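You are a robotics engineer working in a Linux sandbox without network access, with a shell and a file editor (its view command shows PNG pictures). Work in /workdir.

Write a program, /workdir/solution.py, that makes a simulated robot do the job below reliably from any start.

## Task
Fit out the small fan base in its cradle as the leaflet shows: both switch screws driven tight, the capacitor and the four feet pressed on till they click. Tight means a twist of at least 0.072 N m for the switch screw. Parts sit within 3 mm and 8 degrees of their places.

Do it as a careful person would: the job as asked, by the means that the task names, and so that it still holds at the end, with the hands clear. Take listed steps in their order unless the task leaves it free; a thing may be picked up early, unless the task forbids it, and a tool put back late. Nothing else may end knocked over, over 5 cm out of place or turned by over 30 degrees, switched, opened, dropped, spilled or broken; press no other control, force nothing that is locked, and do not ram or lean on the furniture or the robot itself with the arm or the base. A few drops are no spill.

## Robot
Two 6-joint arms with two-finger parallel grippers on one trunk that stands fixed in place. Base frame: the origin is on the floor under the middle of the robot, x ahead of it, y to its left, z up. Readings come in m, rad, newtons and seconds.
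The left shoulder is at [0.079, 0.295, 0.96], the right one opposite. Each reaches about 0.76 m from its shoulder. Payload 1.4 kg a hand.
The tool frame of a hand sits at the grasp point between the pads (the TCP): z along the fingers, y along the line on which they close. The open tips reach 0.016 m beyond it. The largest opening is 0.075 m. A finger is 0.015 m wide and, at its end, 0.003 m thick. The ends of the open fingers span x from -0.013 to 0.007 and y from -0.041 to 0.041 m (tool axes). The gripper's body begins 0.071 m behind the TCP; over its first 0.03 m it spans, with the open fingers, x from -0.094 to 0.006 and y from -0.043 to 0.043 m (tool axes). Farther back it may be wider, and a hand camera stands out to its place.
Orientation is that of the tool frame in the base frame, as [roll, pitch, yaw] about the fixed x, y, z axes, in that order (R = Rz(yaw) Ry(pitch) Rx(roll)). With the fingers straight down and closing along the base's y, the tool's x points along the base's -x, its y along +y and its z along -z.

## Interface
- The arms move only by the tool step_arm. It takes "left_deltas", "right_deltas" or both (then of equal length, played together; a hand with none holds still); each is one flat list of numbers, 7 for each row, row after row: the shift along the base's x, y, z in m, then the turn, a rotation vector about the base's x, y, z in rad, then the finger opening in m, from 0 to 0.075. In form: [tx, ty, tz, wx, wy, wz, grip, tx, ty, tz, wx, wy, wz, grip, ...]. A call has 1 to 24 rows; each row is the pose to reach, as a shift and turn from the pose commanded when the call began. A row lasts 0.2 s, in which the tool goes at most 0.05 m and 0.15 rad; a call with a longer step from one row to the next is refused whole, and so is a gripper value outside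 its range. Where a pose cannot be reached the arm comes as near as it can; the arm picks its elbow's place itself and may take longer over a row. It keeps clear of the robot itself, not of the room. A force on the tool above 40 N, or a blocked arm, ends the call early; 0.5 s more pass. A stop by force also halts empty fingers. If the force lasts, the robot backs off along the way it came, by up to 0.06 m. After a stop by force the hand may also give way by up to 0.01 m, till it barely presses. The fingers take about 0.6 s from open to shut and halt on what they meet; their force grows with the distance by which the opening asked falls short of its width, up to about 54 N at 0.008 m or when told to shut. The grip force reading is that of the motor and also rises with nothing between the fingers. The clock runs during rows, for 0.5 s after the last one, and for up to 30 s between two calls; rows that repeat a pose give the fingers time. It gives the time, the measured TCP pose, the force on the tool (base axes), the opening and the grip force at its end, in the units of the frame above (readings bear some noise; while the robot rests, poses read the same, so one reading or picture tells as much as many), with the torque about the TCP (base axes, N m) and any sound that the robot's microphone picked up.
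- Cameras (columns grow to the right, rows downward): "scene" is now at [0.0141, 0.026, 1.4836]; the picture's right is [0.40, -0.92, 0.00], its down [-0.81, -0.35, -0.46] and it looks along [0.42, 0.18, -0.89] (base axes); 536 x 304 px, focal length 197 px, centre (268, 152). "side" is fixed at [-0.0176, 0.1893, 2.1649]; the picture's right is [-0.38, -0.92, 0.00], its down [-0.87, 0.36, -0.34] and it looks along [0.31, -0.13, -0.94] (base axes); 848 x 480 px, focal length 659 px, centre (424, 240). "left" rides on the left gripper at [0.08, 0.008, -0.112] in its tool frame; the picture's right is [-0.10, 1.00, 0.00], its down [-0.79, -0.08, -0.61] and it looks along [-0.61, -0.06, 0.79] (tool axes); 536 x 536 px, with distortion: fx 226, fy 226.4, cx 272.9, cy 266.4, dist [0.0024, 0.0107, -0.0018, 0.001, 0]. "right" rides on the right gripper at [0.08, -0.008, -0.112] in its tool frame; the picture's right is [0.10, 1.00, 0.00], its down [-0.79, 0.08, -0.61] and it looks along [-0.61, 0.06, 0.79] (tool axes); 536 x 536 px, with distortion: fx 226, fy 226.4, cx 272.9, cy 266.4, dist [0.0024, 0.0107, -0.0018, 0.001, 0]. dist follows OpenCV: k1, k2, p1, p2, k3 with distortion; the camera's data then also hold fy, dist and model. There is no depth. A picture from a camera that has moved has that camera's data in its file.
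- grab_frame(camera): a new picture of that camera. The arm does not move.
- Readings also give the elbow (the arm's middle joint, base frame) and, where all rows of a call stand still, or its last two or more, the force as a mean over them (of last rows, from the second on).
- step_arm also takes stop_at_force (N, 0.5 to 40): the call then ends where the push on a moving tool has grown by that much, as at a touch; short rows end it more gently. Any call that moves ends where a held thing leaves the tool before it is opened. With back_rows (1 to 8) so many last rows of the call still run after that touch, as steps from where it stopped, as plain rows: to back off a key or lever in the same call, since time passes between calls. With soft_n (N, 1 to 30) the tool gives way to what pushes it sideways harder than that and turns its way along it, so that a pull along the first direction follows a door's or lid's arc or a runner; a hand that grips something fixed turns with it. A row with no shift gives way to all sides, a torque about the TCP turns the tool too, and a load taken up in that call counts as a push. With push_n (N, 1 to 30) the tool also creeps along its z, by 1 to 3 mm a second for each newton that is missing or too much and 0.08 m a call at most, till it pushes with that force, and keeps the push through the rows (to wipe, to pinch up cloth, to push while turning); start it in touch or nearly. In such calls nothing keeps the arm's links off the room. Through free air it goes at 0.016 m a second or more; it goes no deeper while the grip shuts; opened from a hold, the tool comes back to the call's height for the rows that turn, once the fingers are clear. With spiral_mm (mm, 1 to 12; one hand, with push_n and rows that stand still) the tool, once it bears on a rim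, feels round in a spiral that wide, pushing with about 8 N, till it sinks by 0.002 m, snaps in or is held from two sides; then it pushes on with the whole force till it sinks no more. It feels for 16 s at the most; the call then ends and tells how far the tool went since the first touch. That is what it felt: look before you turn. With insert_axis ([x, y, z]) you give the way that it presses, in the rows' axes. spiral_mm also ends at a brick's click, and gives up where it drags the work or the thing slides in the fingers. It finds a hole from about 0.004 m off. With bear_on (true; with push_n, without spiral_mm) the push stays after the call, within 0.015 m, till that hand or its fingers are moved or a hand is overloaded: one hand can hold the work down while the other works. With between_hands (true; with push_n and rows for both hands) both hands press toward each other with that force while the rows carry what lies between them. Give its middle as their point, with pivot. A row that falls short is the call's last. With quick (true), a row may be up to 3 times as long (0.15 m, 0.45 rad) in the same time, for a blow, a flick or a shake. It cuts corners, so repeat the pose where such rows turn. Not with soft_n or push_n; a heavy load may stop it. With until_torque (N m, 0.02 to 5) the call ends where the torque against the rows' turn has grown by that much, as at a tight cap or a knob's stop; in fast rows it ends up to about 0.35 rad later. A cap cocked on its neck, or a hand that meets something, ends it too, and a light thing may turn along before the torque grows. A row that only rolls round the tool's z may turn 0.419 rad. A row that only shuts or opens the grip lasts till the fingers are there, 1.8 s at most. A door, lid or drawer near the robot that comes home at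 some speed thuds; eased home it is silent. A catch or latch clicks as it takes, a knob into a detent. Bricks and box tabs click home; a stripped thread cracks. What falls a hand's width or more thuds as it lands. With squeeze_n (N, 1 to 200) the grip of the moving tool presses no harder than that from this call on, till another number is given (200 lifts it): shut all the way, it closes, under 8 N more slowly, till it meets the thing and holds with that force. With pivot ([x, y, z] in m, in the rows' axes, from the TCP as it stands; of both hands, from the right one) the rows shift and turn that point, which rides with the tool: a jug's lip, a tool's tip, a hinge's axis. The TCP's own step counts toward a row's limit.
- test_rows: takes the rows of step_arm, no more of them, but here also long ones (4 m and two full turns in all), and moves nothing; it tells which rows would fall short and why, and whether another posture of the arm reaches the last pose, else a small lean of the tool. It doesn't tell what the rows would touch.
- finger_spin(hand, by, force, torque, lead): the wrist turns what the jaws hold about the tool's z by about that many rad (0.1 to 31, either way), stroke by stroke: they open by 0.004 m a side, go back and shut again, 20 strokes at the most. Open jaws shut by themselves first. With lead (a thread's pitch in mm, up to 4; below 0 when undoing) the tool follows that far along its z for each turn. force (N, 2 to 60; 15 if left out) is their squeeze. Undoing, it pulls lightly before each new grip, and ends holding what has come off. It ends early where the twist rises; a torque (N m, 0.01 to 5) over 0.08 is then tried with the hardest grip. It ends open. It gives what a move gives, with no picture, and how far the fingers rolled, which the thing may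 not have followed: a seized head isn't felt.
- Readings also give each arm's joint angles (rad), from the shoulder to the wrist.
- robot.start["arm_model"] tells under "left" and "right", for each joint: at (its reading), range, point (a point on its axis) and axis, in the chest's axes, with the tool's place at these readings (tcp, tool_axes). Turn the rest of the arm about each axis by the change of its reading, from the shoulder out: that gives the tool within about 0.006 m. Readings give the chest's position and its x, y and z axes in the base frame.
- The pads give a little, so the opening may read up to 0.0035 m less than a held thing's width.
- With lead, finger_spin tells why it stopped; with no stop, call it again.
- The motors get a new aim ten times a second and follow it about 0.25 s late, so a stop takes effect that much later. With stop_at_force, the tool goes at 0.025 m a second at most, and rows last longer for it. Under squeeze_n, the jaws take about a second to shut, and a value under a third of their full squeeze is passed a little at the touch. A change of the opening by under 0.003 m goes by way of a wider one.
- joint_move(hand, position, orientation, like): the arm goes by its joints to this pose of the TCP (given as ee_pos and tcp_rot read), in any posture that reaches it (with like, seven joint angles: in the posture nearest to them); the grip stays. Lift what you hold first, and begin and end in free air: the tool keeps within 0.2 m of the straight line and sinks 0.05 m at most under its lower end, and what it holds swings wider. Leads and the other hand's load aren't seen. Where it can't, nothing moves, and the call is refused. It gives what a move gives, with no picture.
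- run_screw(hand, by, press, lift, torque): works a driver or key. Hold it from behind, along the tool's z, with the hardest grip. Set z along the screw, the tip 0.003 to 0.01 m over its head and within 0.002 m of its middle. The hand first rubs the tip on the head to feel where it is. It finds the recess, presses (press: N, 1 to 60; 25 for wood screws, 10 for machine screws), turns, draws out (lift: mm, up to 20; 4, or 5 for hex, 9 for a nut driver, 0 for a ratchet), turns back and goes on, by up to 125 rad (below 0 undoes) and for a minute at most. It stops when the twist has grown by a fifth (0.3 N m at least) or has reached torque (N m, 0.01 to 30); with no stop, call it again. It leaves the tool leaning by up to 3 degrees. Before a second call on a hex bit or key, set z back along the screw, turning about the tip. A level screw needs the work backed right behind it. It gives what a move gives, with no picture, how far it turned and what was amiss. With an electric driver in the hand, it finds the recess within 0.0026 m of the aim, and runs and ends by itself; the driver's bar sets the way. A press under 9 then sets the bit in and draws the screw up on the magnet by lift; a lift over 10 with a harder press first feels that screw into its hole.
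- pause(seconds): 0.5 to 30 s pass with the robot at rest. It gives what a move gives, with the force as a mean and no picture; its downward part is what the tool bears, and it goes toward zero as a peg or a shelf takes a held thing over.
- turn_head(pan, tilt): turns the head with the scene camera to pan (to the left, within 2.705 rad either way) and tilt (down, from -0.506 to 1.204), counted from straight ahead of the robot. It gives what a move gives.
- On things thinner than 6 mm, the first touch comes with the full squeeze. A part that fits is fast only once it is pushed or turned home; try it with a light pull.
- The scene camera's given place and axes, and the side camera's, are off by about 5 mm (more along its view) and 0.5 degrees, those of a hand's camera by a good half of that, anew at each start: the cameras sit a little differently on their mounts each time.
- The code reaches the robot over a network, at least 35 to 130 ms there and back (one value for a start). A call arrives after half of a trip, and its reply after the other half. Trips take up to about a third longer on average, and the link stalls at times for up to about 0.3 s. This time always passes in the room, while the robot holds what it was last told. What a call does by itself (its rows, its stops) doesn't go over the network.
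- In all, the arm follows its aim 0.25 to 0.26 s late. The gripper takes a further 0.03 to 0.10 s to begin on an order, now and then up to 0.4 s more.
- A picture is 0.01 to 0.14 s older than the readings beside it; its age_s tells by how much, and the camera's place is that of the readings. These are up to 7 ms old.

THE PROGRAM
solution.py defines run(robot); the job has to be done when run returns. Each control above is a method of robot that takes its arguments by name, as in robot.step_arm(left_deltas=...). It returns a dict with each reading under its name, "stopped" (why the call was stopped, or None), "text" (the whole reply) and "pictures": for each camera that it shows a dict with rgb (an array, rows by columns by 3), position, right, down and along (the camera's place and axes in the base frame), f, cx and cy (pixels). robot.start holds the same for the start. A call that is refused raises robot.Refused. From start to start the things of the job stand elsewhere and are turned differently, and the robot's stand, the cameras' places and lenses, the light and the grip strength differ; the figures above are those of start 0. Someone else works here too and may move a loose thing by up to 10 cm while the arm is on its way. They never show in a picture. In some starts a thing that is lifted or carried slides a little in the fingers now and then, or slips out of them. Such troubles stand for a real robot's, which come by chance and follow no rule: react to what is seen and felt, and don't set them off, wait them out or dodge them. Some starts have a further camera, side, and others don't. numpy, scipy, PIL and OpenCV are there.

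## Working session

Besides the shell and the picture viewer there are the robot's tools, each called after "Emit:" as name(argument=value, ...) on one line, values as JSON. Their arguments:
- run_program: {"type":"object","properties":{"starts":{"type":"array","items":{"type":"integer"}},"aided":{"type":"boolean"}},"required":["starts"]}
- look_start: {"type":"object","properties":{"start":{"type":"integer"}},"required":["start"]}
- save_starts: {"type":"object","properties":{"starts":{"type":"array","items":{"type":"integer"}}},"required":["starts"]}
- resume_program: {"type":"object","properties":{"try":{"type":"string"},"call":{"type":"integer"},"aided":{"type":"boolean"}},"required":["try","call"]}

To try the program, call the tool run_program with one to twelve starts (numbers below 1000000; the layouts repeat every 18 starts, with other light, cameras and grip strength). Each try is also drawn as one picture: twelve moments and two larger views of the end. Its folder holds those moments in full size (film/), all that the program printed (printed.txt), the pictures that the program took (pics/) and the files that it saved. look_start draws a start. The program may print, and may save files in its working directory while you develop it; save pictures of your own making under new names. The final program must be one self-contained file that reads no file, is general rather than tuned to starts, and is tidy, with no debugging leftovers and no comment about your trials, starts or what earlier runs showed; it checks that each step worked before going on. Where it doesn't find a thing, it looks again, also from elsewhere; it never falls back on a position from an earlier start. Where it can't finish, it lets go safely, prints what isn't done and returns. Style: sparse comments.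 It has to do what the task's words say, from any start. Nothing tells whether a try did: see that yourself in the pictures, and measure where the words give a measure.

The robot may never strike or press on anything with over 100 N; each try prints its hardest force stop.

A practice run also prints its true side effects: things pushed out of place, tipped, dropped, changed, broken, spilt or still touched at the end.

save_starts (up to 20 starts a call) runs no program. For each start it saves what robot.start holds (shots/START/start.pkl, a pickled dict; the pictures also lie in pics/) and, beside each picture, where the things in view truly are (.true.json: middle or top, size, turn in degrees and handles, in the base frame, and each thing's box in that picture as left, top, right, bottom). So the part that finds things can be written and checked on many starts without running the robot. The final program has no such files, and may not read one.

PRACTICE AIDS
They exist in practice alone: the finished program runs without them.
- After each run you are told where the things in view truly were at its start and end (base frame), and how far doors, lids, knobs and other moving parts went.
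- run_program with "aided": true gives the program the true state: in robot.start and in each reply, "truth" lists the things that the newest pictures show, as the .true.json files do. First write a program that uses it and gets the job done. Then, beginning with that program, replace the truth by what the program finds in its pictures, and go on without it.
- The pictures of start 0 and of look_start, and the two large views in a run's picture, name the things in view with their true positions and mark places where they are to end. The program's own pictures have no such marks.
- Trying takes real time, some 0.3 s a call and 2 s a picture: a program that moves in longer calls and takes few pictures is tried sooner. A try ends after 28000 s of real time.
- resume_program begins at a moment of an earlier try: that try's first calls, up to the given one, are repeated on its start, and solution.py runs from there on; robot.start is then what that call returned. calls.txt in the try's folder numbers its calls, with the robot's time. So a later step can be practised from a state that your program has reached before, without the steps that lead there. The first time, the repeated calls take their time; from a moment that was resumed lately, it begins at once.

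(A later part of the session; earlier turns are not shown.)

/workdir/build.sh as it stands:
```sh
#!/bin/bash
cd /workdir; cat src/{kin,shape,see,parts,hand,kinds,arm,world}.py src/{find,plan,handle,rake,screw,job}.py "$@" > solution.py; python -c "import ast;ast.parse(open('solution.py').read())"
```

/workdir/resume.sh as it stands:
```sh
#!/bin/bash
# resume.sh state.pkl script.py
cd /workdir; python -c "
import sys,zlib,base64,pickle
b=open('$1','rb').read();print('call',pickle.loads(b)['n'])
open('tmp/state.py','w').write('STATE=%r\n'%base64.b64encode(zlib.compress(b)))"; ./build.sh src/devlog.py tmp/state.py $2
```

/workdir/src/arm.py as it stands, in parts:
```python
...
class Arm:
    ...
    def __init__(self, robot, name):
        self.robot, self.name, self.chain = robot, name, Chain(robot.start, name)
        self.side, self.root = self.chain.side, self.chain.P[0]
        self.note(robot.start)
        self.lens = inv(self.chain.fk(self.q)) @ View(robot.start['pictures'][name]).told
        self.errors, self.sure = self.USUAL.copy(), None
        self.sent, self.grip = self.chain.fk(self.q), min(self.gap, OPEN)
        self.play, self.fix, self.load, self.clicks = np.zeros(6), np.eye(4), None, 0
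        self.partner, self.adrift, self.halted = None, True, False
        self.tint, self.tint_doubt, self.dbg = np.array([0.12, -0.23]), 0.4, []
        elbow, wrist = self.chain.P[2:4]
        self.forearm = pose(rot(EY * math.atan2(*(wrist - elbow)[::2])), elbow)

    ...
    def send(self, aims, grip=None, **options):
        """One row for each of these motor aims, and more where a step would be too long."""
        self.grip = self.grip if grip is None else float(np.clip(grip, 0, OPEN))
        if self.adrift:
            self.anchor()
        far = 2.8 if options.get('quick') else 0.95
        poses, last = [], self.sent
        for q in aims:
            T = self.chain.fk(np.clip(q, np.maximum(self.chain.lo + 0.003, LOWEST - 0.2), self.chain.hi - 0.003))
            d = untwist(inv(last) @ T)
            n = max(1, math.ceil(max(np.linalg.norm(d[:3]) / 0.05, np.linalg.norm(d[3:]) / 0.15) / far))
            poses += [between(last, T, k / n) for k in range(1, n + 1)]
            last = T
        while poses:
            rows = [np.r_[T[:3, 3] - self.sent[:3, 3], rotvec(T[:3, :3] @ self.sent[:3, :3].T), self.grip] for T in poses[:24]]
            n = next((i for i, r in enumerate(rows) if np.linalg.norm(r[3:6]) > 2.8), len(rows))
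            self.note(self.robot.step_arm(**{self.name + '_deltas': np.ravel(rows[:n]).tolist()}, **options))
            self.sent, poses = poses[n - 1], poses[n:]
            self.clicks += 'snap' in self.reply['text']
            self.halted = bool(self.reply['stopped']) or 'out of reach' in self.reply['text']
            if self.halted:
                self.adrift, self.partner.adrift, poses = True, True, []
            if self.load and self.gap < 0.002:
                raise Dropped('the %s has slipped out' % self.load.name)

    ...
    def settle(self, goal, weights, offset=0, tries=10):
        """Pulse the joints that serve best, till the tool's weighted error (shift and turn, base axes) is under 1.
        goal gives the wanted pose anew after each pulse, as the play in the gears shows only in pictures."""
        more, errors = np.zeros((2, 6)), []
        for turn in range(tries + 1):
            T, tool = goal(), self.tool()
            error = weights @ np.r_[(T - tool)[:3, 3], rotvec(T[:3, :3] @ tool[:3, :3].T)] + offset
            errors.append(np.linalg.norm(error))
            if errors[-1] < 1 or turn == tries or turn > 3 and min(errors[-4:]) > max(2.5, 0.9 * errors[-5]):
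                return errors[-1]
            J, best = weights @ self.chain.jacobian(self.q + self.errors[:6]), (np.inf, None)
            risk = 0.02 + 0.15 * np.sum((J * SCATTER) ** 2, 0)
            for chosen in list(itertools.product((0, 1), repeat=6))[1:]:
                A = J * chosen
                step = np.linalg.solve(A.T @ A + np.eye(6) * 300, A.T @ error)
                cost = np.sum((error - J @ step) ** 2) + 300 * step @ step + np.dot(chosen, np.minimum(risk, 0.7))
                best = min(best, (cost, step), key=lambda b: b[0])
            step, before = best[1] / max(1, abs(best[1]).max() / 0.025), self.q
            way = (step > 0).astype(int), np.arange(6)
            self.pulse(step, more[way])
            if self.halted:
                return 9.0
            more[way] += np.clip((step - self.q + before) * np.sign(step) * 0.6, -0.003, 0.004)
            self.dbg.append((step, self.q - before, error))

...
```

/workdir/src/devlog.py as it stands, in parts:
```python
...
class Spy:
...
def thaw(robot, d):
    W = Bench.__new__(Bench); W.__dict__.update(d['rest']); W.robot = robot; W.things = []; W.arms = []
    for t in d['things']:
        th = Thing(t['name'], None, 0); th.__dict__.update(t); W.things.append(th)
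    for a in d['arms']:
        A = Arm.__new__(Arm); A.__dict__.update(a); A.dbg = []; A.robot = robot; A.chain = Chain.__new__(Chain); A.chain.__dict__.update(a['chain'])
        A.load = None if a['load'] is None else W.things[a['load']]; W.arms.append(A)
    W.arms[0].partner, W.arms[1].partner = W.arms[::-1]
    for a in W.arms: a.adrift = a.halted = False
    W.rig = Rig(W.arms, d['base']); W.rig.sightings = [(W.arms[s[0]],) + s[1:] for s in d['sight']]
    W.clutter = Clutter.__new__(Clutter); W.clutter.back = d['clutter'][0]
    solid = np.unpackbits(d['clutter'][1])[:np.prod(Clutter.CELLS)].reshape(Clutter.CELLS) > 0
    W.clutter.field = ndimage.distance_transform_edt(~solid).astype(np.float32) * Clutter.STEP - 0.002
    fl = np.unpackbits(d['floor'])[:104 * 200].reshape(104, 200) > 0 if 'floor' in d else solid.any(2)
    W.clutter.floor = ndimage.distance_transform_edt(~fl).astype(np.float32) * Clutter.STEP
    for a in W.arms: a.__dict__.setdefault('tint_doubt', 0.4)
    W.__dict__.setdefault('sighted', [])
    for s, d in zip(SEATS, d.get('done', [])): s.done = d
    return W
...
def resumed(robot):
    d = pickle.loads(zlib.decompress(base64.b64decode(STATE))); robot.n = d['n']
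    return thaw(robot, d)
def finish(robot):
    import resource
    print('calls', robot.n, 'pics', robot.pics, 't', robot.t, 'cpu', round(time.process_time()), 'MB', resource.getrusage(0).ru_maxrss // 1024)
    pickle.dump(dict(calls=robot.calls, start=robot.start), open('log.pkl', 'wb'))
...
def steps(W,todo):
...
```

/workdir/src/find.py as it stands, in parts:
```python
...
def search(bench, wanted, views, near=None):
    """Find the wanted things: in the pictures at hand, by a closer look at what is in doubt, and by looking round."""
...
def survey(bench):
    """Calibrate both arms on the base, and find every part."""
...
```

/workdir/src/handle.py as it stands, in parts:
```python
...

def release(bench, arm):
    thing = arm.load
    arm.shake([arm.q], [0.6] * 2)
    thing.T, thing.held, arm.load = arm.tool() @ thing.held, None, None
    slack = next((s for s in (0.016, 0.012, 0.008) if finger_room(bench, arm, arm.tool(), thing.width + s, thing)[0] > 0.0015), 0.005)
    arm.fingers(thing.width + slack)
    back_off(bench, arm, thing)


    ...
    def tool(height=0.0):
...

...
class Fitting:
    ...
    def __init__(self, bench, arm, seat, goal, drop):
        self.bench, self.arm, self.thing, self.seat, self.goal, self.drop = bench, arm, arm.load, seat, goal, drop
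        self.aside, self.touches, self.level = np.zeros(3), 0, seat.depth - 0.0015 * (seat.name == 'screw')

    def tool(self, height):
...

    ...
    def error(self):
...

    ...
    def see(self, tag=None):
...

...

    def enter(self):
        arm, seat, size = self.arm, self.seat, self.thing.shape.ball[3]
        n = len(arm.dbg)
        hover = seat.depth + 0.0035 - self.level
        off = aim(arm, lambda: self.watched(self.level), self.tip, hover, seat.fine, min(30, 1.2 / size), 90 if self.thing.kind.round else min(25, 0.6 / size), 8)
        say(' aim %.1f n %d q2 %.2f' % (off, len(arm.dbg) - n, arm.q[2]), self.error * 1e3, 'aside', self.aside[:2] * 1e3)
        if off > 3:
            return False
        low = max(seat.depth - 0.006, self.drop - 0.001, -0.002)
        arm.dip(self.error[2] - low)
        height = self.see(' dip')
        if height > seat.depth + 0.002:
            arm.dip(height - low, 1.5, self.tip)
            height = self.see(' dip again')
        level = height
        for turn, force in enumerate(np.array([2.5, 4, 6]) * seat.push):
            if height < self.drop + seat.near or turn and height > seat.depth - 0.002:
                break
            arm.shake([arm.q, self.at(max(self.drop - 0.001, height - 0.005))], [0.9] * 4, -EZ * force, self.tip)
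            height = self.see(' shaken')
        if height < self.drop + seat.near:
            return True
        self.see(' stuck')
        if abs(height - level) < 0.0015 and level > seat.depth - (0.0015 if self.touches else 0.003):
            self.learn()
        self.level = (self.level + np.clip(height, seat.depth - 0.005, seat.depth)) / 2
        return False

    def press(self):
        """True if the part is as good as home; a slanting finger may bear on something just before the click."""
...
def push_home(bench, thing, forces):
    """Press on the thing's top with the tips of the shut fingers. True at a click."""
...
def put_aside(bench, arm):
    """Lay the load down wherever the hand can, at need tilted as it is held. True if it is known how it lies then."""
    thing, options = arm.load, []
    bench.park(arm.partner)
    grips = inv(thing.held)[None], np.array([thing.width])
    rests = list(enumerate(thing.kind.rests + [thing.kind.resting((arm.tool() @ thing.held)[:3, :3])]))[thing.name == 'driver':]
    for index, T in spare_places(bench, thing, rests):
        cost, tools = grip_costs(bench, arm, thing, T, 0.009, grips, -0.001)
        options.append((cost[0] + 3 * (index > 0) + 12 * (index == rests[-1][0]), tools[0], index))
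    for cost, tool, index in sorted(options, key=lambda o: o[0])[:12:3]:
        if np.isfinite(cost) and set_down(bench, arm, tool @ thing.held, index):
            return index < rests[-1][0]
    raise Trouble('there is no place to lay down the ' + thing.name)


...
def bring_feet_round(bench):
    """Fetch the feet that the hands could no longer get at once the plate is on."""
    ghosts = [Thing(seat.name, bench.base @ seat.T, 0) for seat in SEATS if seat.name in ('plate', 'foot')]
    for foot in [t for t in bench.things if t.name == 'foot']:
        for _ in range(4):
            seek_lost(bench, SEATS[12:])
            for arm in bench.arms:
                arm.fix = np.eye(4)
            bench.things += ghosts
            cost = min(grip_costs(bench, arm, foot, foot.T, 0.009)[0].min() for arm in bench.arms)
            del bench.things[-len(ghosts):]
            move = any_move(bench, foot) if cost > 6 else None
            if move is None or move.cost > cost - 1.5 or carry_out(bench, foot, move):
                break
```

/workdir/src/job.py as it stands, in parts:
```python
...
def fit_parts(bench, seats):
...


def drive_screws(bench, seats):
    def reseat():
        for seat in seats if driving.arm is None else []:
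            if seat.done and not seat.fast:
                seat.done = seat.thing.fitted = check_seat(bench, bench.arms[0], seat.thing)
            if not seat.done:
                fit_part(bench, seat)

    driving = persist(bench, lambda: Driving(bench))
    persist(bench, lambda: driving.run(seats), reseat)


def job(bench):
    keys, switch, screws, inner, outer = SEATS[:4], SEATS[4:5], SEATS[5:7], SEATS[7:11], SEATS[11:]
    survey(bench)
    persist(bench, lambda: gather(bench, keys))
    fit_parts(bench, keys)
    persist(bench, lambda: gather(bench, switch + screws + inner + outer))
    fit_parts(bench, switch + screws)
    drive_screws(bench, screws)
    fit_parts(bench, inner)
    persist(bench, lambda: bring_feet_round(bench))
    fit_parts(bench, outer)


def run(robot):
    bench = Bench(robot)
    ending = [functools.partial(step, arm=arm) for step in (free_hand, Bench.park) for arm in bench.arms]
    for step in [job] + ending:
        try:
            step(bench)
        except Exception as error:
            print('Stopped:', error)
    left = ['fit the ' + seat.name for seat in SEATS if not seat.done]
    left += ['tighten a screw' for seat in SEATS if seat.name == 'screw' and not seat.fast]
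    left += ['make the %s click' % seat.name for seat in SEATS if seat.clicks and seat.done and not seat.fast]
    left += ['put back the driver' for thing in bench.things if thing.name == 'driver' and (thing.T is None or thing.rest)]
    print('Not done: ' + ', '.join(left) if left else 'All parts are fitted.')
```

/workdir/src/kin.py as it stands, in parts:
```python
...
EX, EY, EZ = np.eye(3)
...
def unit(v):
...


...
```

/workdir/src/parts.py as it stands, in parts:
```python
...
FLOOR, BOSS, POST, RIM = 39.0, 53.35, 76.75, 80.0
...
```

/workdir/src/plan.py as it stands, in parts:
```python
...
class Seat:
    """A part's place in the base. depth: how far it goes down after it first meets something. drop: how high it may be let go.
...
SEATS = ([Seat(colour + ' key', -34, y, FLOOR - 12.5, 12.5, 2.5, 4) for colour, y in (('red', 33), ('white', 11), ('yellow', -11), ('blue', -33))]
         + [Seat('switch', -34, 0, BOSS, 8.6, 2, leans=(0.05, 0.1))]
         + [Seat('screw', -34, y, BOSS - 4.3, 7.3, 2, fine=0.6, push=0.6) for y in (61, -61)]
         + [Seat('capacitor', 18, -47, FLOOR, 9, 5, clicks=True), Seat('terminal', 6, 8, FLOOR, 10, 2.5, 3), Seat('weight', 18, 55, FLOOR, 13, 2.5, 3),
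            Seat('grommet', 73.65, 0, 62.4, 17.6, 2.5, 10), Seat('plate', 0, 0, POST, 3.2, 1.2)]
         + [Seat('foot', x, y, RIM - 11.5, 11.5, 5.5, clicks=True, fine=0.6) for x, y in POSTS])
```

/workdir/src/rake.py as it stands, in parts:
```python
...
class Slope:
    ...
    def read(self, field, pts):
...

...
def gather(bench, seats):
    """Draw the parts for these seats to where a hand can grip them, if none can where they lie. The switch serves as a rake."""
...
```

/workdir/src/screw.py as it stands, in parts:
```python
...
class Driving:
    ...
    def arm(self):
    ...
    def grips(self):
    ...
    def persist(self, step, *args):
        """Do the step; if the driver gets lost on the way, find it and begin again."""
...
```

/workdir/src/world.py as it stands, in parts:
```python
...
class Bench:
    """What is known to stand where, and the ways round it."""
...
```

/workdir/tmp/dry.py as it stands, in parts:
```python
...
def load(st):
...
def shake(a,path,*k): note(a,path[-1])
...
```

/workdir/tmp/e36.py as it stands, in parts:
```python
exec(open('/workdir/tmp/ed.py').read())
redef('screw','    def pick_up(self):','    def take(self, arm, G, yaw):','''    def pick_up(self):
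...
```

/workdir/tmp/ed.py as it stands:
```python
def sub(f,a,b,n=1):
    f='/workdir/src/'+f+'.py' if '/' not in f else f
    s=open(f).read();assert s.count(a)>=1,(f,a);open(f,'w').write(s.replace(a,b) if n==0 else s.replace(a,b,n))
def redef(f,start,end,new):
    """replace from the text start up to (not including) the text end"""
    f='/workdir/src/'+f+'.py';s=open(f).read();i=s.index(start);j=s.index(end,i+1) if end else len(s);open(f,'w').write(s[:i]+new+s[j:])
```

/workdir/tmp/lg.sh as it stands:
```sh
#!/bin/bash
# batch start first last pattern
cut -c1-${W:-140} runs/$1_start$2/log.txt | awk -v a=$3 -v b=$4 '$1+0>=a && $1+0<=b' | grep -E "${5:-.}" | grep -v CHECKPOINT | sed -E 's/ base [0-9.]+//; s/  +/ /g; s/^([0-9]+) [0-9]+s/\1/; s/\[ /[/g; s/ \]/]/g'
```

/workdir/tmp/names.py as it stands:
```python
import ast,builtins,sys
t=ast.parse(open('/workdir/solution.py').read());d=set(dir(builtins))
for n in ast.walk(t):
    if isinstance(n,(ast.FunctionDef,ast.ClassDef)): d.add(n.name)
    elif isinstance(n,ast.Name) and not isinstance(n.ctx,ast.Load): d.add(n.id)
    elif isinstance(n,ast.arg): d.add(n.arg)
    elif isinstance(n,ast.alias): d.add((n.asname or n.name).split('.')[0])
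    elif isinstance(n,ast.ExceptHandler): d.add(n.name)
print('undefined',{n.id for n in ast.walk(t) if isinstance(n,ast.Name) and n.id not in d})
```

```bash
cd /workdir && sed -n 1,124p src/parts.py | cut -c1-200 | grep -n -i -A14 "def plate_shape\|def base_shape\|^FLOOR\|POSTS =" | head -70; for s in 143 144 145 146 147 148 149 150 151 152 154; do echo "== $s"; python - <<EOF
import re
L=open('/workdir/runs/035_start$s/log.txt').read().split('\n')
on=False
for l in L:
    if 'move plate' in l: on=True
    if on and re.search(r' (dip|shaken|IN|check|near seat) ',l): print(l[:150])
    if on and 'STEP 17' in l: break
EOF
done 2>/dev/null | awk '/==/{print;n=0;next}{a[n++]=$0} /check/{print a[n-4]; print a[n-3]; print a[n-2]; print a[n-1]}'
```

```text
6:FLOOR, BOSS, POST, RIM = 39.0, 53.35, 76.75, 80.0
7:POSTS = [(x, y) for x in (56, -56) for y in (81, -81)]
8-
9-
10:def base_shape():
11-    s = Shape(3.0, np.array([-0.8, 1, 1]))
12-    outer, inner = rect(150, 200, 24.6), rect(144.6, 194.6, 21.9)
13-    s.prism(outer, 36, RIM, edges='t', solid=False).prism(inner, FLOOR, RIM, edges='t', solid=False, inward=True)
14-    s.rows = [r for r in s.rows if r[0] < 0.06 or abs(r[1]) > 0.01]
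15-    for k in range(len(outer)):
16-        s.prism(np.array([inner[k - 1], outer[k - 1], outer[k], inner[k]]), 36, RIM, edges='')
17-    s.step = 2.0
18-    for at in POSTS:
19-        s.prism(disc(14, at), FLOOR, POST, edges='t').mark(disc(6.3, at, 12), POST)
20-    for y in (-1, 1):
21-        s.prism(rect(14, 23.1, 3.3, (-34, y * 56.4)), FLOOR, BOSS, edges='t').mark(disc(4.85, (-34, y * 61), 12), BOSS)
22-    for y in (-33, -11, 11, 33):
23-        s.mark(rect(20.35, 16.3, 0, (-34, y)), FLOOR)
24-    return s.mark(disc(23.35, (44, 0), 24), FLOOR).done()
--
96:def plate_shape():
97-    s = Shape(4).prism(rect(143.2, 193.1, 21), 0, 3.2, edges='TB')
98-    s.step = 2
99-    for at in POSTS:
100-        s.mark(disc(7.5, at, 12), 3.2)
101-    return s.prism(rect(14, 48), 3.2, 12.4).done()
102-
103-
104-def cradle_shape():
105-    s = Shape().prism(rect(186, 238), 0, 8, edges='').prism(rect(140, 190, 20), 8, FLOOR, edges='')
106-    for k in (-1, 1):
107-        s.prism(rect(50, 10, 0, (0, k * 107.5)), 8, 54, edges='')
108-        for y in (-58, 58):
109-            s.prism(rect(10, 34, 0, (k * 82.5, y)), 8, 54, edges='')
110-    for x, y, apart, top in ((18, -47, 27, 48), (6, 8, 8, 49), (18, 55, 12, 52), (-34, 0, 50.5, 62)):
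== 143
1732 2201s  dip [-3.1  8.1  1.6] xyz [ 1.3 -0.8  1.6] base 0.91 TRUE [6, -1, 3] tilt 1
1734 2203s  shaken [-3.6 11.  -2.2] xyz [ 1.5 -0.8  1. ] base 0.98 TRUE [6, -1, 2] tilt 1
1734 2203s IN plate attempt 0
1738 2208s check plate share 0.71 n 203 base 0.60 [ -0.3  -0.3   4.4 -12.2  15.3  -4.3] TRUE [7, -1, 2] tilt 1
1734 2203s  shaken [-3.6 11.  -2.2] xyz [ 1.5 -0.8  1. ] base 0.98 TRUE [6, -1, 2] tilt 1
1734 2203s IN plate attempt 0
1738 2208s check plate share 0.71 n 203 base 0.60 [ -0.3  -0.3   4.4 -12.2  15.3  -4.3] TRUE [7, -1, 2] tilt 1
1740 2210s check plate share 0.66 n 250 base 0.60 [  1.2   0.7   6.3  -1.1 -42.7  -2.3] TRUE [7, -1, 2] tilt 1
1734 2203s IN plate attempt 0
1738 2208s check plate share 0.71 n 203 base 0.60 [ -0.3  -0.3   4.4 -12.2  15.3  -4.3] TRUE [7, -1, 2] tilt 1
1740 2210s check plate share 0.66 n 250 base 0.60 [  1.2   0.7   6.3  -1.1 -42.7  -2.3] TRUE [7, -1, 2] tilt 1
1742 2213s check plate share 0.77 n 229 base 0.65 [-2.3  0.2  0.1  1.3 -9.8 -3.7] TRUE [7, -1, 2] tilt 1
== 144

1760 2144s  dip [ 1.3 12.7  0.6] xyz [-0.31 -0.08 -0.38] base 0.90 TRUE [1, -3, 0] tilt 0
1760 2144s IN plate attempt 0
1764 2148s check plate share 0.68 n 240 base 0.90 [-0.9 -0.   1.1  0.7 -3.8  0.3] TRUE [1, -3, 0] tilt 0
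== 145
== 146
== 147
== 148
916 1154s  shaken [ 0.1  0.8 -1.3] xyz [-0.9 -1.9  3.1] base 0.92 TRUE [-15, 15, 3] tilt 0
939 1178s  dip [6.9 0.1 0.2] xyz [-0.12  0.25 -0.44] base 0.91 TRUE [-14, 18, 0] tilt 0
939 1178s IN plate attempt 5
943 1182s check plate share 0.73 n 222 base 0.93 [-0.2  0.7  1.2  2.4 -4.  -0.9] TRUE [-14, 18, 0] tilt 0
== 149
== 150
2236 2621s  dip [-6.6  1.1 -1.1] xyz [1.3 0.  1.9] base 1.00 TRUE [3, -10, 3] tilt 0
2238 2623s  shaken [-4.5  9.5 -1.7] xyz [1.3 0.2 1.1] base 0.99 TRUE [3, -10, 2] tilt 1
2238 2623s IN plate attempt 10
2242 2628s check plate share 0.70 n 235 base 0.68 [ -0.2   0.    2.9 -10.   -6.   -2.9] TRUE [3, -10, 2] tilt 1
2238 2623s  shaken [-4.5  9.5 -1.7] xyz [1.3 0.2 1.1] base 0.99 TRUE [3, -10, 2] tilt 1
2238 2623s IN plate attempt 10
2242 2628s check plate share 0.70 n 235 base 0.68 [ -0.2   0.    2.9 -10.   -6.   -2.9] TRUE [3, -10, 2] tilt 1
2244 2630s check plate share 0.74 n 274 base 0.66 [-0.2  0.   3.2  5.2 -3.6 -1.9] TRUE [3, -10, 2] tilt 1
2238 2623s IN plate attempt 10
2242 2628s check plate share 0.70 n 235 base 0.68 [ -0.2   0.    2.9 -10.   -6.   -2.9] TRUE [3, -10, 2] tilt 1
2244 2630s check plate share 0.74 n 274 base 0.66 [-0.2  0.   3.2  5.2 -3.6 -1.9] TRUE [3, -10, 2] tilt 1
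2246 2633s check plate share 0.86 n 272 base 0.69 [-1.3  0.6  0.9 -6.6 -3.3 -1.9] TRUE [3, -10, 2] tilt 1
== 151

2144 2462s  dip [-0.3  8.9  0.7] xyz [ 0.03  0.43 -0.33] base 0.64 TRUE [9, -1, 1] tilt 0
2144 2462s IN plate attempt 1
2148 2466s check plate share 0.68 n 246 base 0.73 [-0.7  0.2  0.7 -2.3  2.4 -1.6] TRUE [10, -2, 0] tilt 0
== 152
== 154
1999 2365s  dip [ 0.1  8.1 -0.2] xyz [-0.1 -0.3  1.2] base 0.96 TRUE [-12, 8, 2] tilt 1
2001 2368s  shaken [-11.   -0.9  -2. ] xyz [ 0.44 -0.56  0.85] base 0.93 TRUE [-11, 8, 2] tilt 1
2001 2368s IN plate attempt 0
2005 2373s check plate share 0.77 n 249 base 0.89 [-1.  -0.   0.6  1.6  2.2 -2. ] TRUE [-11, 7, 0] tilt 0
```

```bash
cd /workdir && cat > tmp/e37.py <<'EOF'
exec(open('/workdir/tmp/ed.py').read())
sub('handle',"self.aside, self.touches, self.level = np.zeros(3), 0, seat.depth","self.aside, self.touches, self.jams, self.level = np.zeros(3), 0, 0, seat.depth")
sub('handle','''    def enter(self):
''','''    def slide_in(self):
        """A plate that rests on the rim with one edge is pushed downhill, till that edge drops."""
        for _ in range(3):
            if not 0.0004 < self.error[2] < self.seat.depth + 0.001:
                break
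            downhill = unit(((self.arm.tool() @ self.thing.held)[:3, 2] / 6 - self.error) * (1, 1, 0))
            self.arm.shake([self.arm.q], [0.9] * 4, (downhill - EZ) * 2.5, self.tip)
            self.see(' slid')
        return self.error[2]

    def enter(self):
''')
sub('handle','''            height = self.see(' shaken')
''','''            height = self.see(' shaken')
        if seat.name == 'plate':
            height = self.slide_in()
''')
sub('handle','''        self.level = (self.level + np.clip(height, seat.depth - 0.005, seat.depth)) / 2
        return False
''','''        self.level = (self.level + np.clip(height, seat.depth - 0.005, seat.depth)) / 2
        self.jams += height < seat.depth - 0.005
        return self.jams > 1 and not seat.clicks
''')
sub('handle','''    for cost, tool, index in sorted(options, key=lambda o: o[0])[:12:3]:
''','''    for cost, tool, index in sorted(options, key=lambda o: o[0])[:12:3] + [(0, T @ grips[0][0], index) for index, T in thing.origin]:
''')
sub('arm',"more, errors = np.zeros((2, 6)), []","more, errors = self.more.copy(), []")
sub('arm','''0.9 * errors[-5]):
                return errors[-1]''','''0.9 * errors[-5]):
                self.more = np.clip(more, 0, 0.012) * (errors[-1] > 2.5)
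                return errors[-1]''')
sub('arm',"self.partner, self.adrift, self.halted = None, True, False","self.partner, self.adrift, self.halted, self.more = None, True, False, np.zeros((2, 6))")
sub('plan',"Seat('plate', 0, 0, POST, 3.2, 1.2)","Seat('plate', 0, 0, POST, 3.2, 1.2, fine=0.6)")
sub('devlog',"    for a in W.arms: a.__dict__.setdefault('tint_doubt', 0.4)\n","    for a in W.arms: a.__dict__.setdefault('more', np.zeros((2, 6)))\n")
EOF
python tmp/e37.py; cat > tmp/x1.py <<'EOF'
def run(robot):
    robot=Spy(robot);W=resumed(robot)
    for k in range(2):
        steps(W,[11])
        t=SEATS[11].thing
        if k or t is None: break
        t.fitted=False;SEATS[11].done=False;t.rest=0
    finish(robot)
EOF
./resume.sh runs/035_start153/state_16.pkl tmp/x1.py; python tmp/names.py
```

```text
call 1964
undefined set()
```

```bash
cd /workdir && cat > tmp/x1.py <<'EOF'
def run(robot):
    robot=Spy(robot);W=Bench(robot);survey(W);gather(W,SEATS[11:12])
    for k in range(4):
        steps(W,[11])
        t=SEATS[11].thing
        if t is None: break
        t.fitted=False;SEATS[11].done=False;t.rest=0
    finish(robot)
EOF
./build.sh src/devlog.py tmp/x1.py; python tmp/names.py
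```

```text
undefined {'STATE'}
```

Emit:
run_program(starts=[153], aided=true)

```text
start 153: the program ran to its end; ended at 301 s after 220 calls; force stops 0; side effects: none; picture: runs/036_start153/film.png
truly, at the start (base frame, m): red piano key middle [0.372, 0.319, 0.753], turned 9.0 degrees; white piano key middle [0.242, 0.302, 0.753], turned -16.0 degrees; yellow piano key middle [0.326, 0.398, 0.753], turned 47.0 degrees; blue piano key middle [0.21, 0.444, 0.753], turned 174.0 degrees; piano switch middle [0.28, 0.371, 0.751], turned -52.0 degrees; ballast weight middle [0.555, 0.428, 0.749], turned -49.0 degrees; terminal block middle [0.512, 0.459, 0.747], turned 48.0 degrees; cord grommet middle [0.137, 0.526, 0.748], turned 132.0 degrees; vented base plate middle [0.174, 0.73, 0.756], turned 16.0 degrees; switch screw middle [0.395, 0.263, 0.748], turned 43.0 degrees; run capacitor middle [0.412, 0.174, 0.753], turned -153.0 degrees; push-in foot middle [0.337, 0.237, 0.752], turned -106.0 degrees; push-in foot middle [0.507, 0.112, 0.752], turned 114.0 degrees; push-in foot middle [0.569, 0.482, 0.752], turned -174.0 degrees; push-in foot middle [0.606, 0.313, 0.752], turned 177.0 degrees; plate rest middle [0.219, 0.665, 0.746], turned -45.0 degrees
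truly, at the end (base frame, m): red piano key middle [0.372, 0.319, 0.753], turned 9.0 degrees; white piano key middle [0.242, 0.302, 0.753], turned -16.0 degrees; yellow piano key middle [0.326, 0.398, 0.753], turned 47.0 degrees; blue piano key middle [0.21, 0.444, 0.753], turned 174.0 degrees; piano switch middle [0.28, 0.371, 0.751], turned -52.0 degrees; ballast weight middle [0.555, 0.428, 0.749], turned -49.0 degrees; terminal block middle [0.512, 0.459, 0.747], turned 48.0 degrees; cord grommet middle [0.137, 0.526, 0.748], turned 132.0 degrees; vented base plate middle [0.371, 0.499, 0.823], turned 135.0 degrees; switch screw middle [0.476, 0.582, 0.748], turned 27.0 degrees; run capacitor middle [0.412, 0.174, 0.753], turned -153.0 degrees; push-in foot middle [0.337, 0.237, 0.752], turned -106.0 degrees; push-in foot middle [0.507, 0.112, 0.752], turned 114.0 degrees; push-in foot middle [0.569, 0.482, 0.752], turned -174.0 degrees; push-in foot middle [0.606, 0.313, 0.752], turned 177.0 degrees; small fan base middle [0.371, 0.498, 0.787], turned -45.0 degrees
calls 220 pics 95 t 300.4 cpu 31 MB 210
```

```bash
cd /workdir && cut -c1-170 runs/036_start153/log.txt | tail -n +8 | grep -v CHECKP | head -70
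```

```text
48 117s move plate left cost 0.6 tilt 15 None 0.0 
52 137s confirm plate share 0.79 presence 1.00 base 0.00 [0.4 1.8 1.4]
60 145s take plate left q2 1.60 slack 24 room 12 off 0.8 n 2 [  0.6  -0.4   0.3  -9.3 -17.3  10.4] gap 13.2 of 14.0 share 0.46 base 0.00
62 146s gauge share 0.83 n 190 base 0.00 [ 2.9 -0.   0.9 -5.5 -0.2 -2.2]
73 163s  aim 0.9 n 3 q2 1.69 [1.7 0.7 6.9] aside [0. 0.]
75 165s  dip [ 1.   6.4 -1.7] xyz [0.2 0.6 2.5] base 0.86 TRUE [12, 5, 3] tilt 0
77 167s  shaken [-1.6 -3.1 -1.6] xyz [0.1 0.6 1.7] base 0.90 TRUE [11, 5, 2] tilt 1
79 170s  slid [-7.9  7.2  3.5] xyz [-0.29 -0.56 -0.25] base 0.99 TRUE [11, 2, 0] tilt 0
79 170s IN plate attempt 0
83 175s check plate share 0.74 n 225 base 0.99 [-0.   0.3  1.7  4.1 -3.1 -0.2] TRUE [11, 2, 0] tilt 0
83 175s STEP 11 real 74 s
83 175s move plate left cost 0.3 tilt 12 None 0.0 
85 177s confirm plate share 0.75 presence 0.94 base 1.00 [-0.3  0.   1.7]
93 184s take plate left q2 1.70 slack 24 room 12 off 0.8 n 2 [-0.2  0.2  0.8  6.4 11.2  3.2] gap 13.2 of 14.0 share 0.64 base 1.00
95 186s gauge share 0.72 n 186 base 0.00 [ -0.2  -1.1   0.9 -20.4 -13.6  -2.2]
109 196s  aim 1.0 n 5 q2 1.66 [1.9 0.5 6.9] aside [0. 0.]
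111 197s  dip [-1.3 -3.5  0.3] xyz [1.6 0.8 3.7] base 0.98 TRUE [14, 4, 3] tilt 0
113 200s SLID share 0.80 was 0.41 n 185 [-0.6  0.2  0.6 -9.7  4.3 -3.6]
113 200s  shaken [ -1.3 -20.7   1.9] xyz [1.9 0.9 2.6] base 0.97 TRUE [14, 4, 3] tilt 0
115 203s  slid [  0.  -18.7   4.6] xyz [0.3 1.  1.6] base 0.99 TRUE [12, 4, 3] tilt 1
117 206s  slid [ -0.9 -21.1   7.5] xyz [0.5 0.6 1.8] base 0.97 TRUE [12, 4, 2] tilt 1
119 208s  slid [ -0.9 -21.5  10.5] xyz [0.7 0.3 2. ] base 0.97 TRUE [12, 4, 2] tilt 1
120 208s  stuck [ -1.  -21.5  10.4] xyz [0.7 0.3 2. ] base 0.98 TRUE [12, 4, 2] tilt 1
134 218s  aim 0.9 n 6 q2 1.65 [ 1.8 -0.4  6. ] aside [ 0.39 -0.66]
136 220s  dip [-0.1  1.9 -1.8] xyz [ 2.1 -1.6  2.9] base 0.83 TRUE [14, 2, 3] tilt 0
138 222s  shaken [-8.  -8.3 -2.7] xyz [ 2.8 -1.2  3.1] base 0.97 TRUE [14, 2, 3] tilt 1
140 225s  slid [-5.6 -6.7 -0.6] xyz [ 1.6 -0.9  3. ] base 0.97 TRUE [13, 3, 3] tilt 0
142 228s  slid [-5.8 -2.7  6.7] xyz [-0.  -0.9  1.5] base 0.96 TRUE [12, 2, 2] tilt 1
144 230s  slid [ 6.1 -2.6  1.4] xyz [-1.2 -0.5  0.3] base 0.98 TRUE [10, 4, 0] tilt 0
144 230s IN plate attempt 1
148 235s check plate share 0.75 n 222 base 1.00 [0.2 0.3 1.7 2.6 2.1 0.4] TRUE [10, 4, 0] tilt 0
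148 235s STEP 11 real 118 s
148 235s move plate left cost 0.3 tilt 12 None 0.0 
150 236s confirm plate share 0.74 presence 0.98 base 0.99 [-0.1  0.3  1.6]
156 242s take plate left q2 1.70 slack 24 room 12 off 0.8 n 1 [ 0.3 -0.2  0.7  8.7 13.8  3.3] gap 13.2 of 14.0 share 0.71 base 0.98
158 244s gauge share 0.83 n 186 base 0.00 [ -0.2  -0.4   1.6 -13.3  -3.2  -3.3]
166 250s  aim 1.0 n 2 q2 1.68 [ 1.  -0.1  5.8] aside [0. 0.]
168 251s  dip [-2.1 -1.4 -5.9] xyz [ 1.7 -2.1  1.7] base 0.97 TRUE [13, 2, 2] tilt 1
170 254s  shaken [-3.1 -1.  -5. ] xyz [ 1.4 -1.9  1.7] base 0.97 TRUE [13, 2, 2] tilt 1
172 256s  slid [ 6.4  0.2 -2.3] xyz [-0.82  0.17  0.72] base 0.97 TRUE [11, 4, 1] tilt 0
174 259s  slid [ 2.3 -0.1 -3.3] xyz [-0.54  0.01  0.77] base 0.98 TRUE [11, 4, 1] tilt 0
176 262s  slid [ 2.4 -0.  -3.6] xyz [-0.12 -0.45  0.76] base 0.99 TRUE [11, 3, 1] tilt 0
176 262s IN plate attempt 0
180 267s check plate share 0.61 n 220 base 0.65 [-0.8  2.1  4.9  5.6  3.5  0.4] TRUE [12, 3, 0] tilt 0
182 269s check plate share 0.66 n 254 base 0.92 [-0.1  0.2  2.  11.3 -1.6  1.3] TRUE [12, 3, 0] tilt 0
182 269s STEP 11 real 62 s
182 269s move plate left cost 0.3 tilt 12 None 0.0 
184 271s confirm plate share 0.74 presence 0.98 base 1.00 [ 0.6 -0.4  2.1]
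198 282s take plate left q2 1.70 slack 24 room 12 off 0.9 n 5 [ -0.1   0.4   0.4 -24.6 -23.7   5.5] gap 13.2 of 14.0 share 0.63 base 0.97
200 284s gauge share 0.84 n 189 base 0.00 [  0.   -0.2   1.3 -17.6   3.9  -3.7]
214 294s  aim 0.7 n 5 q2 1.69 [1.  0.1 6. ] aside [0. 0.]
216 296s  dip [1.  7.7 2.4] xyz [-0.84 -0.21  0.14] base 0.99 TRUE [11, 3, 1] tilt 0
216 296s IN plate attempt 0
220 300s check plate share 0.76 n 225 base 1.00 [ 0.1  0.3  1.7  4.5 -0.1  0.2] TRUE [11, 4, 0] tilt 0
220 300s STEP 11 real 55 s
```

```bash
cd /workdir && python - <<'EOF'
exec(open('/workdir/tmp/ed.py').read())
sub('handle',"        for _ in range(3):\n            if not 0.0004","        for _ in range(4):\n            if not 0.0005")
sub('handle',"(downhill - EZ) * 2.5, self.tip","downhill * 3 - EZ * 2.5, self.tip")
EOF
grep -n "pop" runs/035_*/log.txt | cut -c1-200; echo; W=150 tmp/lg.sh 035 143 1925 1975 . ; echo; W=150 tmp/lg.sh 035 144 1790 1850 .; cat tmp/st.py
```

```text
runs/035_start143/log.txt:480:1960 2423s   !! step_arm heard: pop
runs/035_start144/log.txt:438:1826 2207s   !! step_arm heard: pop

1927 aim 1.0 n 1 q2 0.81 [-1.4 1.2 14.8] aside [-2.1 1.1]
1929 dip [-1.2 8. -4.5] xyz [-2. 1.2 11.7] TRUE [3, 2, 13] tilt 1
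1931 shaken [0.1 -4.4 -1.2] xyz [-1.4 1. 11.5] TRUE [3, 2, 13] tilt 0
1932 stuck [-0.4 -4.2 -2.] xyz [-1.6 1. 11.7] TRUE [3, 2, 13] tilt 0
1942 aim 0.9 n 4 q2 0.82 [4.6 -1.4 16.4] aside [3.1 -1.]
1944 dip [-4.3 -17.2 4.5] xyz [4.1 -1.2 11.7] TRUE [9, 0, 13] tilt 1
1946 shaken [-4.8 -14.7 2.4] xyz [3.9 -1.3 11.8] TRUE [9, -1, 13] tilt 1
1947 stuck [-4.6 -14.8 2.3] xyz [4. -1.3 11.8] TRUE [9, -1, 13] tilt 1
1955 aim 1.0 n 3 q2 0.74 [0.9 -2.1 15.5] aside [0.5 -1.6]
1957 dip [-8.1 22.8 4.4] xyz [-0.3 -1.2 4.4] TRUE [5, -1, 6] tilt 2
1958 !! step_arm heard: snap
1958 push 6 1
1958 IN foot attempt 10
1960 !! step_arm heard: pop
1961 STEP 18
1961 move foot right cost 2.8 tilt 36 None 0.0 
1964 confirm foot share 0.89 presence 1.00 [5.5 -1.4 -2.5]

1800 feel [4.8 13.4 11.] xyz [-0.8 -4.1 8.8] TRUE [-3, -7, 10] tilt 1
1802 feel [4.5 13.5 11.1] xyz [-0.7 -4.1 8.8] TRUE [-2, -7, 10] tilt 1
1820 aim 1.2 n 8 q2 1.00 [1. -0.8 15.5] aside [0. 0.]
1822 dip [8.5 9.2 18.9] xyz [0.6 -0.2 7.7] TRUE [1, -4, 7] tilt 1
1824 shaken [10.1 0.4 7.6] xyz [1.3 -0.2 0.1] TRUE [1, -3, 0] tilt 1
1825 !! step_arm heard: snap
1825 push 6 1
1825 IN foot attempt 0
1826 !! step_arm heard: pop
1828 STEP 18
1828 move foot left cost 2.7 tilt 36 None 0.0 
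1830 confirm foot share 0.91 presence 0.99 [3.2 -1.2 -0.4]
1840 take foot left q2 1.03 slack 24 room 12 off 0.9 n 3 [0.5 0.2 -1. -1.2 2.8 0.1] gap 18.3 of 20.0 share 0.87
1842 gauge share 0.93 n 76 [-0.2 0. -0.1 5.6 0. -4.1]
import sys,glob,os
__name__='x'
for f in 'kin shape see parts hand kinds arm world find plan handle rake screw job devlog'.split():
    if os.path.exists(f'/workdir/src/{f}.py'): exec(open(f'/workdir/src/{f}.py').read())
def state(run,tag):
    return thaw(None,pickle.load(open(glob.glob(f'/workdir/runs/{run}/state_{tag}.pkl')[0],'rb')))
def log(run): return pickle.load(open(glob.glob(f'/workdir/runs/{run}/log.pkl')[0],'rb'))
```

```bash
cd /workdir && for s in 143 144 148 150 151 153 154; do echo $s $(grep -c "snap" runs/035_start$s/log.txt) $(grep -o "heard: .*" runs/035_start$s/log.txt | sort | uniq -c | tr '\n' ';'); done; python - <<'EOF'
import pickle,numpy as np
for s,c in ((143,1960),(144,1826)):
    L=pickle.load(open(f'/workdir/runs/035_start{s}/log.pkl','rb'))['calls']
    for i in range(c-4,c+2):
        k,kw,o=L[i]
        h='left' if 'left_deltas' in kw else 'right'
        print(i+1,k,{a:b for a,b in kw.items() if 'deltas' not in a},len(kw.get(h+'_deltas',[]))//7,o.get(h+'_ee_pos'),o.get(h+'_wrist_force'),o.get(h+'_finger_gap'),[l for l in o['text'].split('\n') if 'heard' in l])
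    last={}
    for i in range(c-6,len(L)):
        for t in L[i][2].get('truth') or []:
            if 'foot' in t['name'] and t['centre'][2]>0.81 and L[i][0]=='grab_frame':
                key=tuple(np.round(np.array(t['centre'][:2])/0.02).astype(int))
                v=(t['centre'],t['tilt'])
                if t['centre'][2]<0.8235 and last.get(key)!=v: print('   ',i+1,v);last[key]=v
EOF
```

```text
143 5 1 heard: pop; 5 heard: snap; 1 heard: thud | stopped in row 11 (right hand): the held thing left the tool; the commanded pose is now the measured one;
144 5 1 heard: pop; 5 heard: snap;
148 5 5 heard: snap; 1 heard: thud;
150 5 5 heard: snap;
151 5 5 heard: snap;
153 5 5 heard: snap; 1 heard: thud;
154 3 3 heard: snap;
1957 grab_frame {'camera': 'left'} 0 None None None []
1958 step_arm {} 3 [0.6206, 0.1206, 0.8393] [-6.1, 2.7, 7.4] 0.0184 ['heard: snap']
1959 step_arm {'quick': True} 5 [0.6216, 0.1206, 0.8421] [1.5, 0.0, 2.3] 0.0184 []
1960 step_arm {} 2 [0.6217, 0.1206, 0.8423] [5.9, -2.3, 0.6] 0.0254 ['heard: pop']
1961 step_arm {} 5 [0.6182, 0.1222, 0.8722] [0.1, 0.1, -3.1] 0.0254 []
1962 step_arm {} 21 [0.2369, 0.5464, 1.08] [1.6, 2.7, 3.0] 0.0254 []
    1964 ([0.621, 0.122, 0.821], 0)
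    2031 ([0.621, -0.04, 0.821], 1)
    2035 ([0.622, -0.04, 0.821], 2)
    2040 ([0.622, -0.04, 0.821], 0)
    2050 ([0.622, -0.04, 0.82], 0)
    2095 ([0.62, 0.122, 0.821], 0)
    2095 ([0.508, 0.121, 0.82], 0)
    2139 ([0.62, 0.121, 0.821], 0)
    2139 ([0.508, -0.041, 0.82], 0)
    2139 ([0.62, -0.041, 0.82], 0)
1823 step_arm {'quick': True} 9 [0.6208, 0.2223, 0.8378] [2.7, -0.4, 2.5] 0.0183 []
1824 grab_frame {'camera': 'left'} 0 None None None []
1825 step_arm {} 3 [0.6204, 0.2222, 0.8348] [-4.6, 1.5, 8.0] 0.0183 ['heard: snap']
1826 step_arm {'quick': True} 5 [0.621, 0.2216, 0.8384] [0.6, -0.1, -0.6] 0.0183 ['heard: pop']
1827 step_arm {} 2 [0.621, 0.2211, 0.8385] [1.2, 0.9, -1.0] 0.0255 []
1828 step_arm {} 5 [0.6203, 0.2209, 0.8675] [0.6, -0.2, -2.8] 0.0255 []
    1824 ([0.62, 0.221, 0.821], 1)
    1830 ([0.62, 0.221, 0.821], 0)
    1891 ([0.62, 0.059, 0.821], 0)
    1898 ([0.621, 0.22, 0.821], 0)
    1898 ([0.621, 0.059, 0.82], 0)
    1949 ([0.62, 0.22, 0.821], 0)
    1949 ([0.508, 0.221, 0.82], 0)
```

```bash
cd /workdir && python - <<'EOF'
exec(open('/workdir/tmp/ed.py').read())
sub('arm',"            self.clicks += 'snap' in self.reply['text']\n","            self.clicks += self.reply['text'].count('snap') - self.reply['text'].count('pop')\n")
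sub('handle','''def release(bench, arm):
    thing = arm.load
    arm.shake([arm.q], [0.6] * 2)
''','''def release(bench, arm, relax=True):
    thing = arm.load
    if relax:
        arm.shake([arm.q], [0.6] * 2)
''')
sub('handle','''    release(bench, arm)
    thing.T, seat.thing''','''    release(bench, arm, relax=not seat.clicks)
    thing.T, seat.thing''')
sub('job','''def drive_screws(''','''def open_catches(bench):
    """Each catch snaps as it takes and pops if it lets go again."""
    return sum(seat.clicks and seat.done for seat in SEATS) - sum(arm.clicks for arm in bench.arms)


def click_home(bench, seats):
    for seat in sorted((seat for seat in seats if seat.clicks), key=lambda seat: seat.fast) * 2:
        if open_catches(bench) > 0:
            push_home(bench, seat.thing, (6, 10, 14, 18))


def drive_screws(''')
sub('job','''    persist(bench, lambda: bring_feet_round(bench))
    fit_parts(bench, outer)
''','''    persist(bench, lambda: click_home(bench, inner))
    persist(bench, lambda: bring_feet_round(bench))
    fit_parts(bench, outer)
    persist(bench, lambda: click_home(bench, outer))
''')
sub('job',"    left += ['make the %s click' % seat.name for seat in SEATS if seat.clicks and seat.done and not seat.fast]\n","    left += ['press a part on till it clicks'] * open_catches(bench)\n")
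EOF
python - <<'EOF'
import pickle,re,collections
L=pickle.load(open('/workdir/runs/035_start144/log.pkl','rb'))['calls']
print(collections.Counter(re.findall(r'\w*(?:pop|snap)\w*',' '.join(c[2].get('text','') for c in L))))
print(L[1825][2]['text'][-300:])
EOF
W=140 tmp/lg.sh 035 154 2005 3000 "move|take|STEP|EXC|set down|gauge|confirm|found|IN" | head -70
```

```text
Counter({'snap': 5, 'pop': 1})
 angles: [-0.96, -0.117, 0.0, 1.566, 1.206, 1.581, 0.003]
right_elbow: [0.0541, -0.2909, 1.2219]
left joints allow a turn about the tool's z of: [2.269, -1.92]
chest position: [-0.0, 0.0, 0.9601]
chest axes: [[1.0, 0.0, 0.0], [0.0, 1.0, 0.0], [0.0, 0.0, 1.0]]
head pan, tilt: [0.304, 1.04]
heard: pop
2005 STEP 17
2005 move foot left cost 3.9 tilt 48 None 0.0 
2007 confirm foot share 0.99 presence 0.99 [2.4 -2.7 -0.8]
2015 take foot left q2 0.96 slack 24 room 12 off 0.8 n 2 [0.8 0.1 -0.8 7.6 4. -1.6] gap 18.4 of 20.0 share 0.97
2017 gauge share 0.95 n 76 [-0.3 -0.2 -0.1 2.4 -1.2 -2.7]
2063 IN foot attempt 1
2066 STEP 18
2066 move foot left cost 16.8 tilt 55 2 0.0 
2068 confirm foot share 0.87 presence 0.96 [1. 0.9 -0.3]
2094 take foot left q2 1.19 slack 9 room 4 off 5.2 n 11 [5.7 2.4 -2.1 -7.6 7.5 26.1] gap 29.2 of 20.0 share 0.71
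2096 move foot right cost 17.6 tilt 54 2 0.0 
2100 confirm foot share 0.40 presence 0.52 [-1.4 -1.5 -2.7]
2104 move foot right cost 0.7 tilt 18 None 0.0 
2108 confirm foot share 0.71 presence 0.99 [-0.7 -1.8 0.]
2133 take foot right q2 1.15 slack 9 room 4 off 1.0 n 10 [-0.1 -0.2 1.1 -5.9 -2.4 -0.2] gap 18.4 of 20.0 share 0.61
2135 gauge share 0.70 n 56 [0.2 0.6 0.1 21.7 -0.5 7.]
2145 set down [-2.9 -4.6 -1.6] [0.46 -0.21 0.75] [([0.457, -0.204, 0.752], -13.0, 180)]
2145 move foot right cost 0.2 tilt 12 None 0.0 
2147 confirm foot share 0.89 presence 0.96 [0.63 0.77 -0.52]
2159 take foot right q2 1.62 slack 24 room 9 off 0.8 n 4 [0.8 0.5 0.2 -3.4 5.7 -4.9] gap 18.4 of 20.0 share 0.70
2161 gauge share 0.46 n 56 [0. 0.2 -0. 2.5 -1.7 0.5]
2161 regauge share 0.77 n 57 [2.5 0.2 1.3 0.9 -213.7 0.3]
2171 set down [-7.1 1.3 -5.] [0.46 -0.2 0.75] []
2171 move foot right cost 0.2 tilt 12 None 0.0 
2174 confirm foot share 0.80 presence 0.95 [0.6 2.6 -0.3]
2180 take foot right q2 1.76 slack 24 room 9 off 0.3 n 1 [0.2 -0.1 0.3 4.4 -6.1 2.6] gap 18.4 of 20.0 share 0.55
2182 gauge share 0.56 n 57 [0.2 0.2 0.1 3.5 -0.3 0.7]
2190 set down [-4.5 -1.1 -1.] [0.46 -0.21 0.75] [([0.455, -0.202, 0.752], 151.0, 180)]
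2190 move foot right cost 0.2 tilt 12 None 0.0 
2192 confirm foot share 0.76 presence 0.96 [-2.1 -1.6 -0.3]
2202 take foot right q2 1.49 slack 24 room 9 off 0.8 n 3 [-0. 0.4 0.8 0.4 -2.4 -1.7] gap 18.4 of 20.0 share 0.59
2204 gauge share 0.68 n 56 [0. 0.2 -0. 2.5 -0.6 0.5]
2212 set down [-3. -2.9 -1.9] [0.46 -0.21 0.75] [([0.456, -0.204, 0.752], -180.0, 180)]
2212 move foot right cost 0.2 tilt 12 None 0.0 
2214 confirm foot share 0.78 presence 0.97 [-0.3 -0.6 -1.2]
2226 take foot right q2 1.77 slack 24 room 9 off 0.8 n 4 [0.6 -0.6 -0.3 0.5 -7.1 -8.] gap 18.4 of 20.0 share 0.62
2228 gauge share 0.59 n 56 [0.2 -0.7 0.2 -10.8 -0.9 -2.2]
2240 set down [-5.6 -1.7 -7.7] [0.46 -0.21 0.75] [([0.454, -0.2, 0.752], 13.0, 180)]
2240 move foot right cost 0.2 tilt 12 None 0.0 
2243 confirm foot share 0.85 presence 0.98 [0.5 2.7 -0.2]
2251 take foot right q2 1.47 slack 24 room 9 off 0.5 n 2 [0.4 -0.3 0.1 -9.6 -13.8 0.9] gap 18.4 of 20.0 share 0.49
2253 gauge share 0.57 n 56 [0.38 0.12 0.26 -0.06 -0.2 -0.01]
2263 set down [-3.8 -1.8 -3.1] [0.46 -0.21 0.75] []
2263 move foot right cost 0.2 tilt 12 None 0.0 
2266 confirm foot share 0.85 presence 0.97 [-0.23 0.85 -0.37]
2272 take foot right q2 1.77 slack 24 room 9 off 0.6 n 1 [0.1 -0.1 -0.5 11.2 -7.1 -0.8] gap 18.4 of 20.0 share 0.57
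2274 gauge share 0.66 n 56 [0.2 0.3 0.1 6.3 -0.3 1.3]
2282 set down [-3.8 -2. -1.9] [0.46 -0.21 0.75] []
2282 move foot right cost 0.2 tilt 12 None 0.0 
2284 confirm foot share 1.00 presence 0.97 [-2.7 -1.4 -1.1]
2294 take foot right q2 1.11 slack 24 room 9 off 0.8 n 3 [0.6 0.8 0.3 -4.3 -8.2 -3.2] gap 18.4 of 20.0 share 0.80
2296 gauge share 0.70 n 56 [0.1 0.1 0.1 -2.5 -0.9 -0.5]
2304 set down [-3.6 1.5 -3.5] [0.46 -0.2 0.75] []
2304 EXC the foot does not go in
2304 move foot right cost 0.2 tilt 12 None 0.0 
2307 confirm foot share 0.87 presence 0.95 [0.9 -0. -2.]
2313 take foot right q2 1.73 slack 24 room 9 off 1.0 n 1 [-0.3 -1. 0.2 0.9 -16.4 -0.4] gap 18.7 of 20.0 share 0.73
2315 gauge share 0.85 n 59 [0.4 -0. 0.2 3.2 -0.7 0.6]
2325 set down [-4.9 -1.9 -4.] [0.46 -0.21 0.75] [([0.455, -0.205, 0.752], -63.0, 180)]
2325 move foot right cost 0.2 tilt 12 None 0.0 
2327 confirm foot share 0.84 presence 0.96 [0.7 -1.5 -1.2]
2335 take foot right q2 1.78 slack 24 room 9 off 0.7 n 2 [0.3 0.7 0.1 3. -14.1 -3.6] gap 18.4 of 20.0 share 0.38
2337 gauge share 0.64 n 56 [1.8 0.1 1.3 -2.6 -1.7 -0.5]
2346 set down [-3.1 -2.6 -4.4] [0.46 -0.21 0.75] [([0.457, -0.205, 0.752], -64.0, 180)]
2346 move foot right cost 0.2 tilt 12 None 0.0 
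2348 confirm foot share 0.84 presence 0.97 [0.87 -0.94 -0.52]
2362 take foot right q2 1.76 slack 24 room 9 off 0.9 n 5 [0.4 0.9 -0.2 -3.1 -1.3 1.8] gap 18.4 of 20.0 share 0.70
2364 gauge share 0.55 n 56 [0.6 -0.8 0.4 -3.8 -0.2 -0.8]
2373 set down [-4.5 -4.4 -6.3] [0.46 -0.21 0.75] [([0.455, -0.207, 0.752], -64.0, 180)]
2373 move foot right cost 0.2 tilt 12 None 0.0 
```

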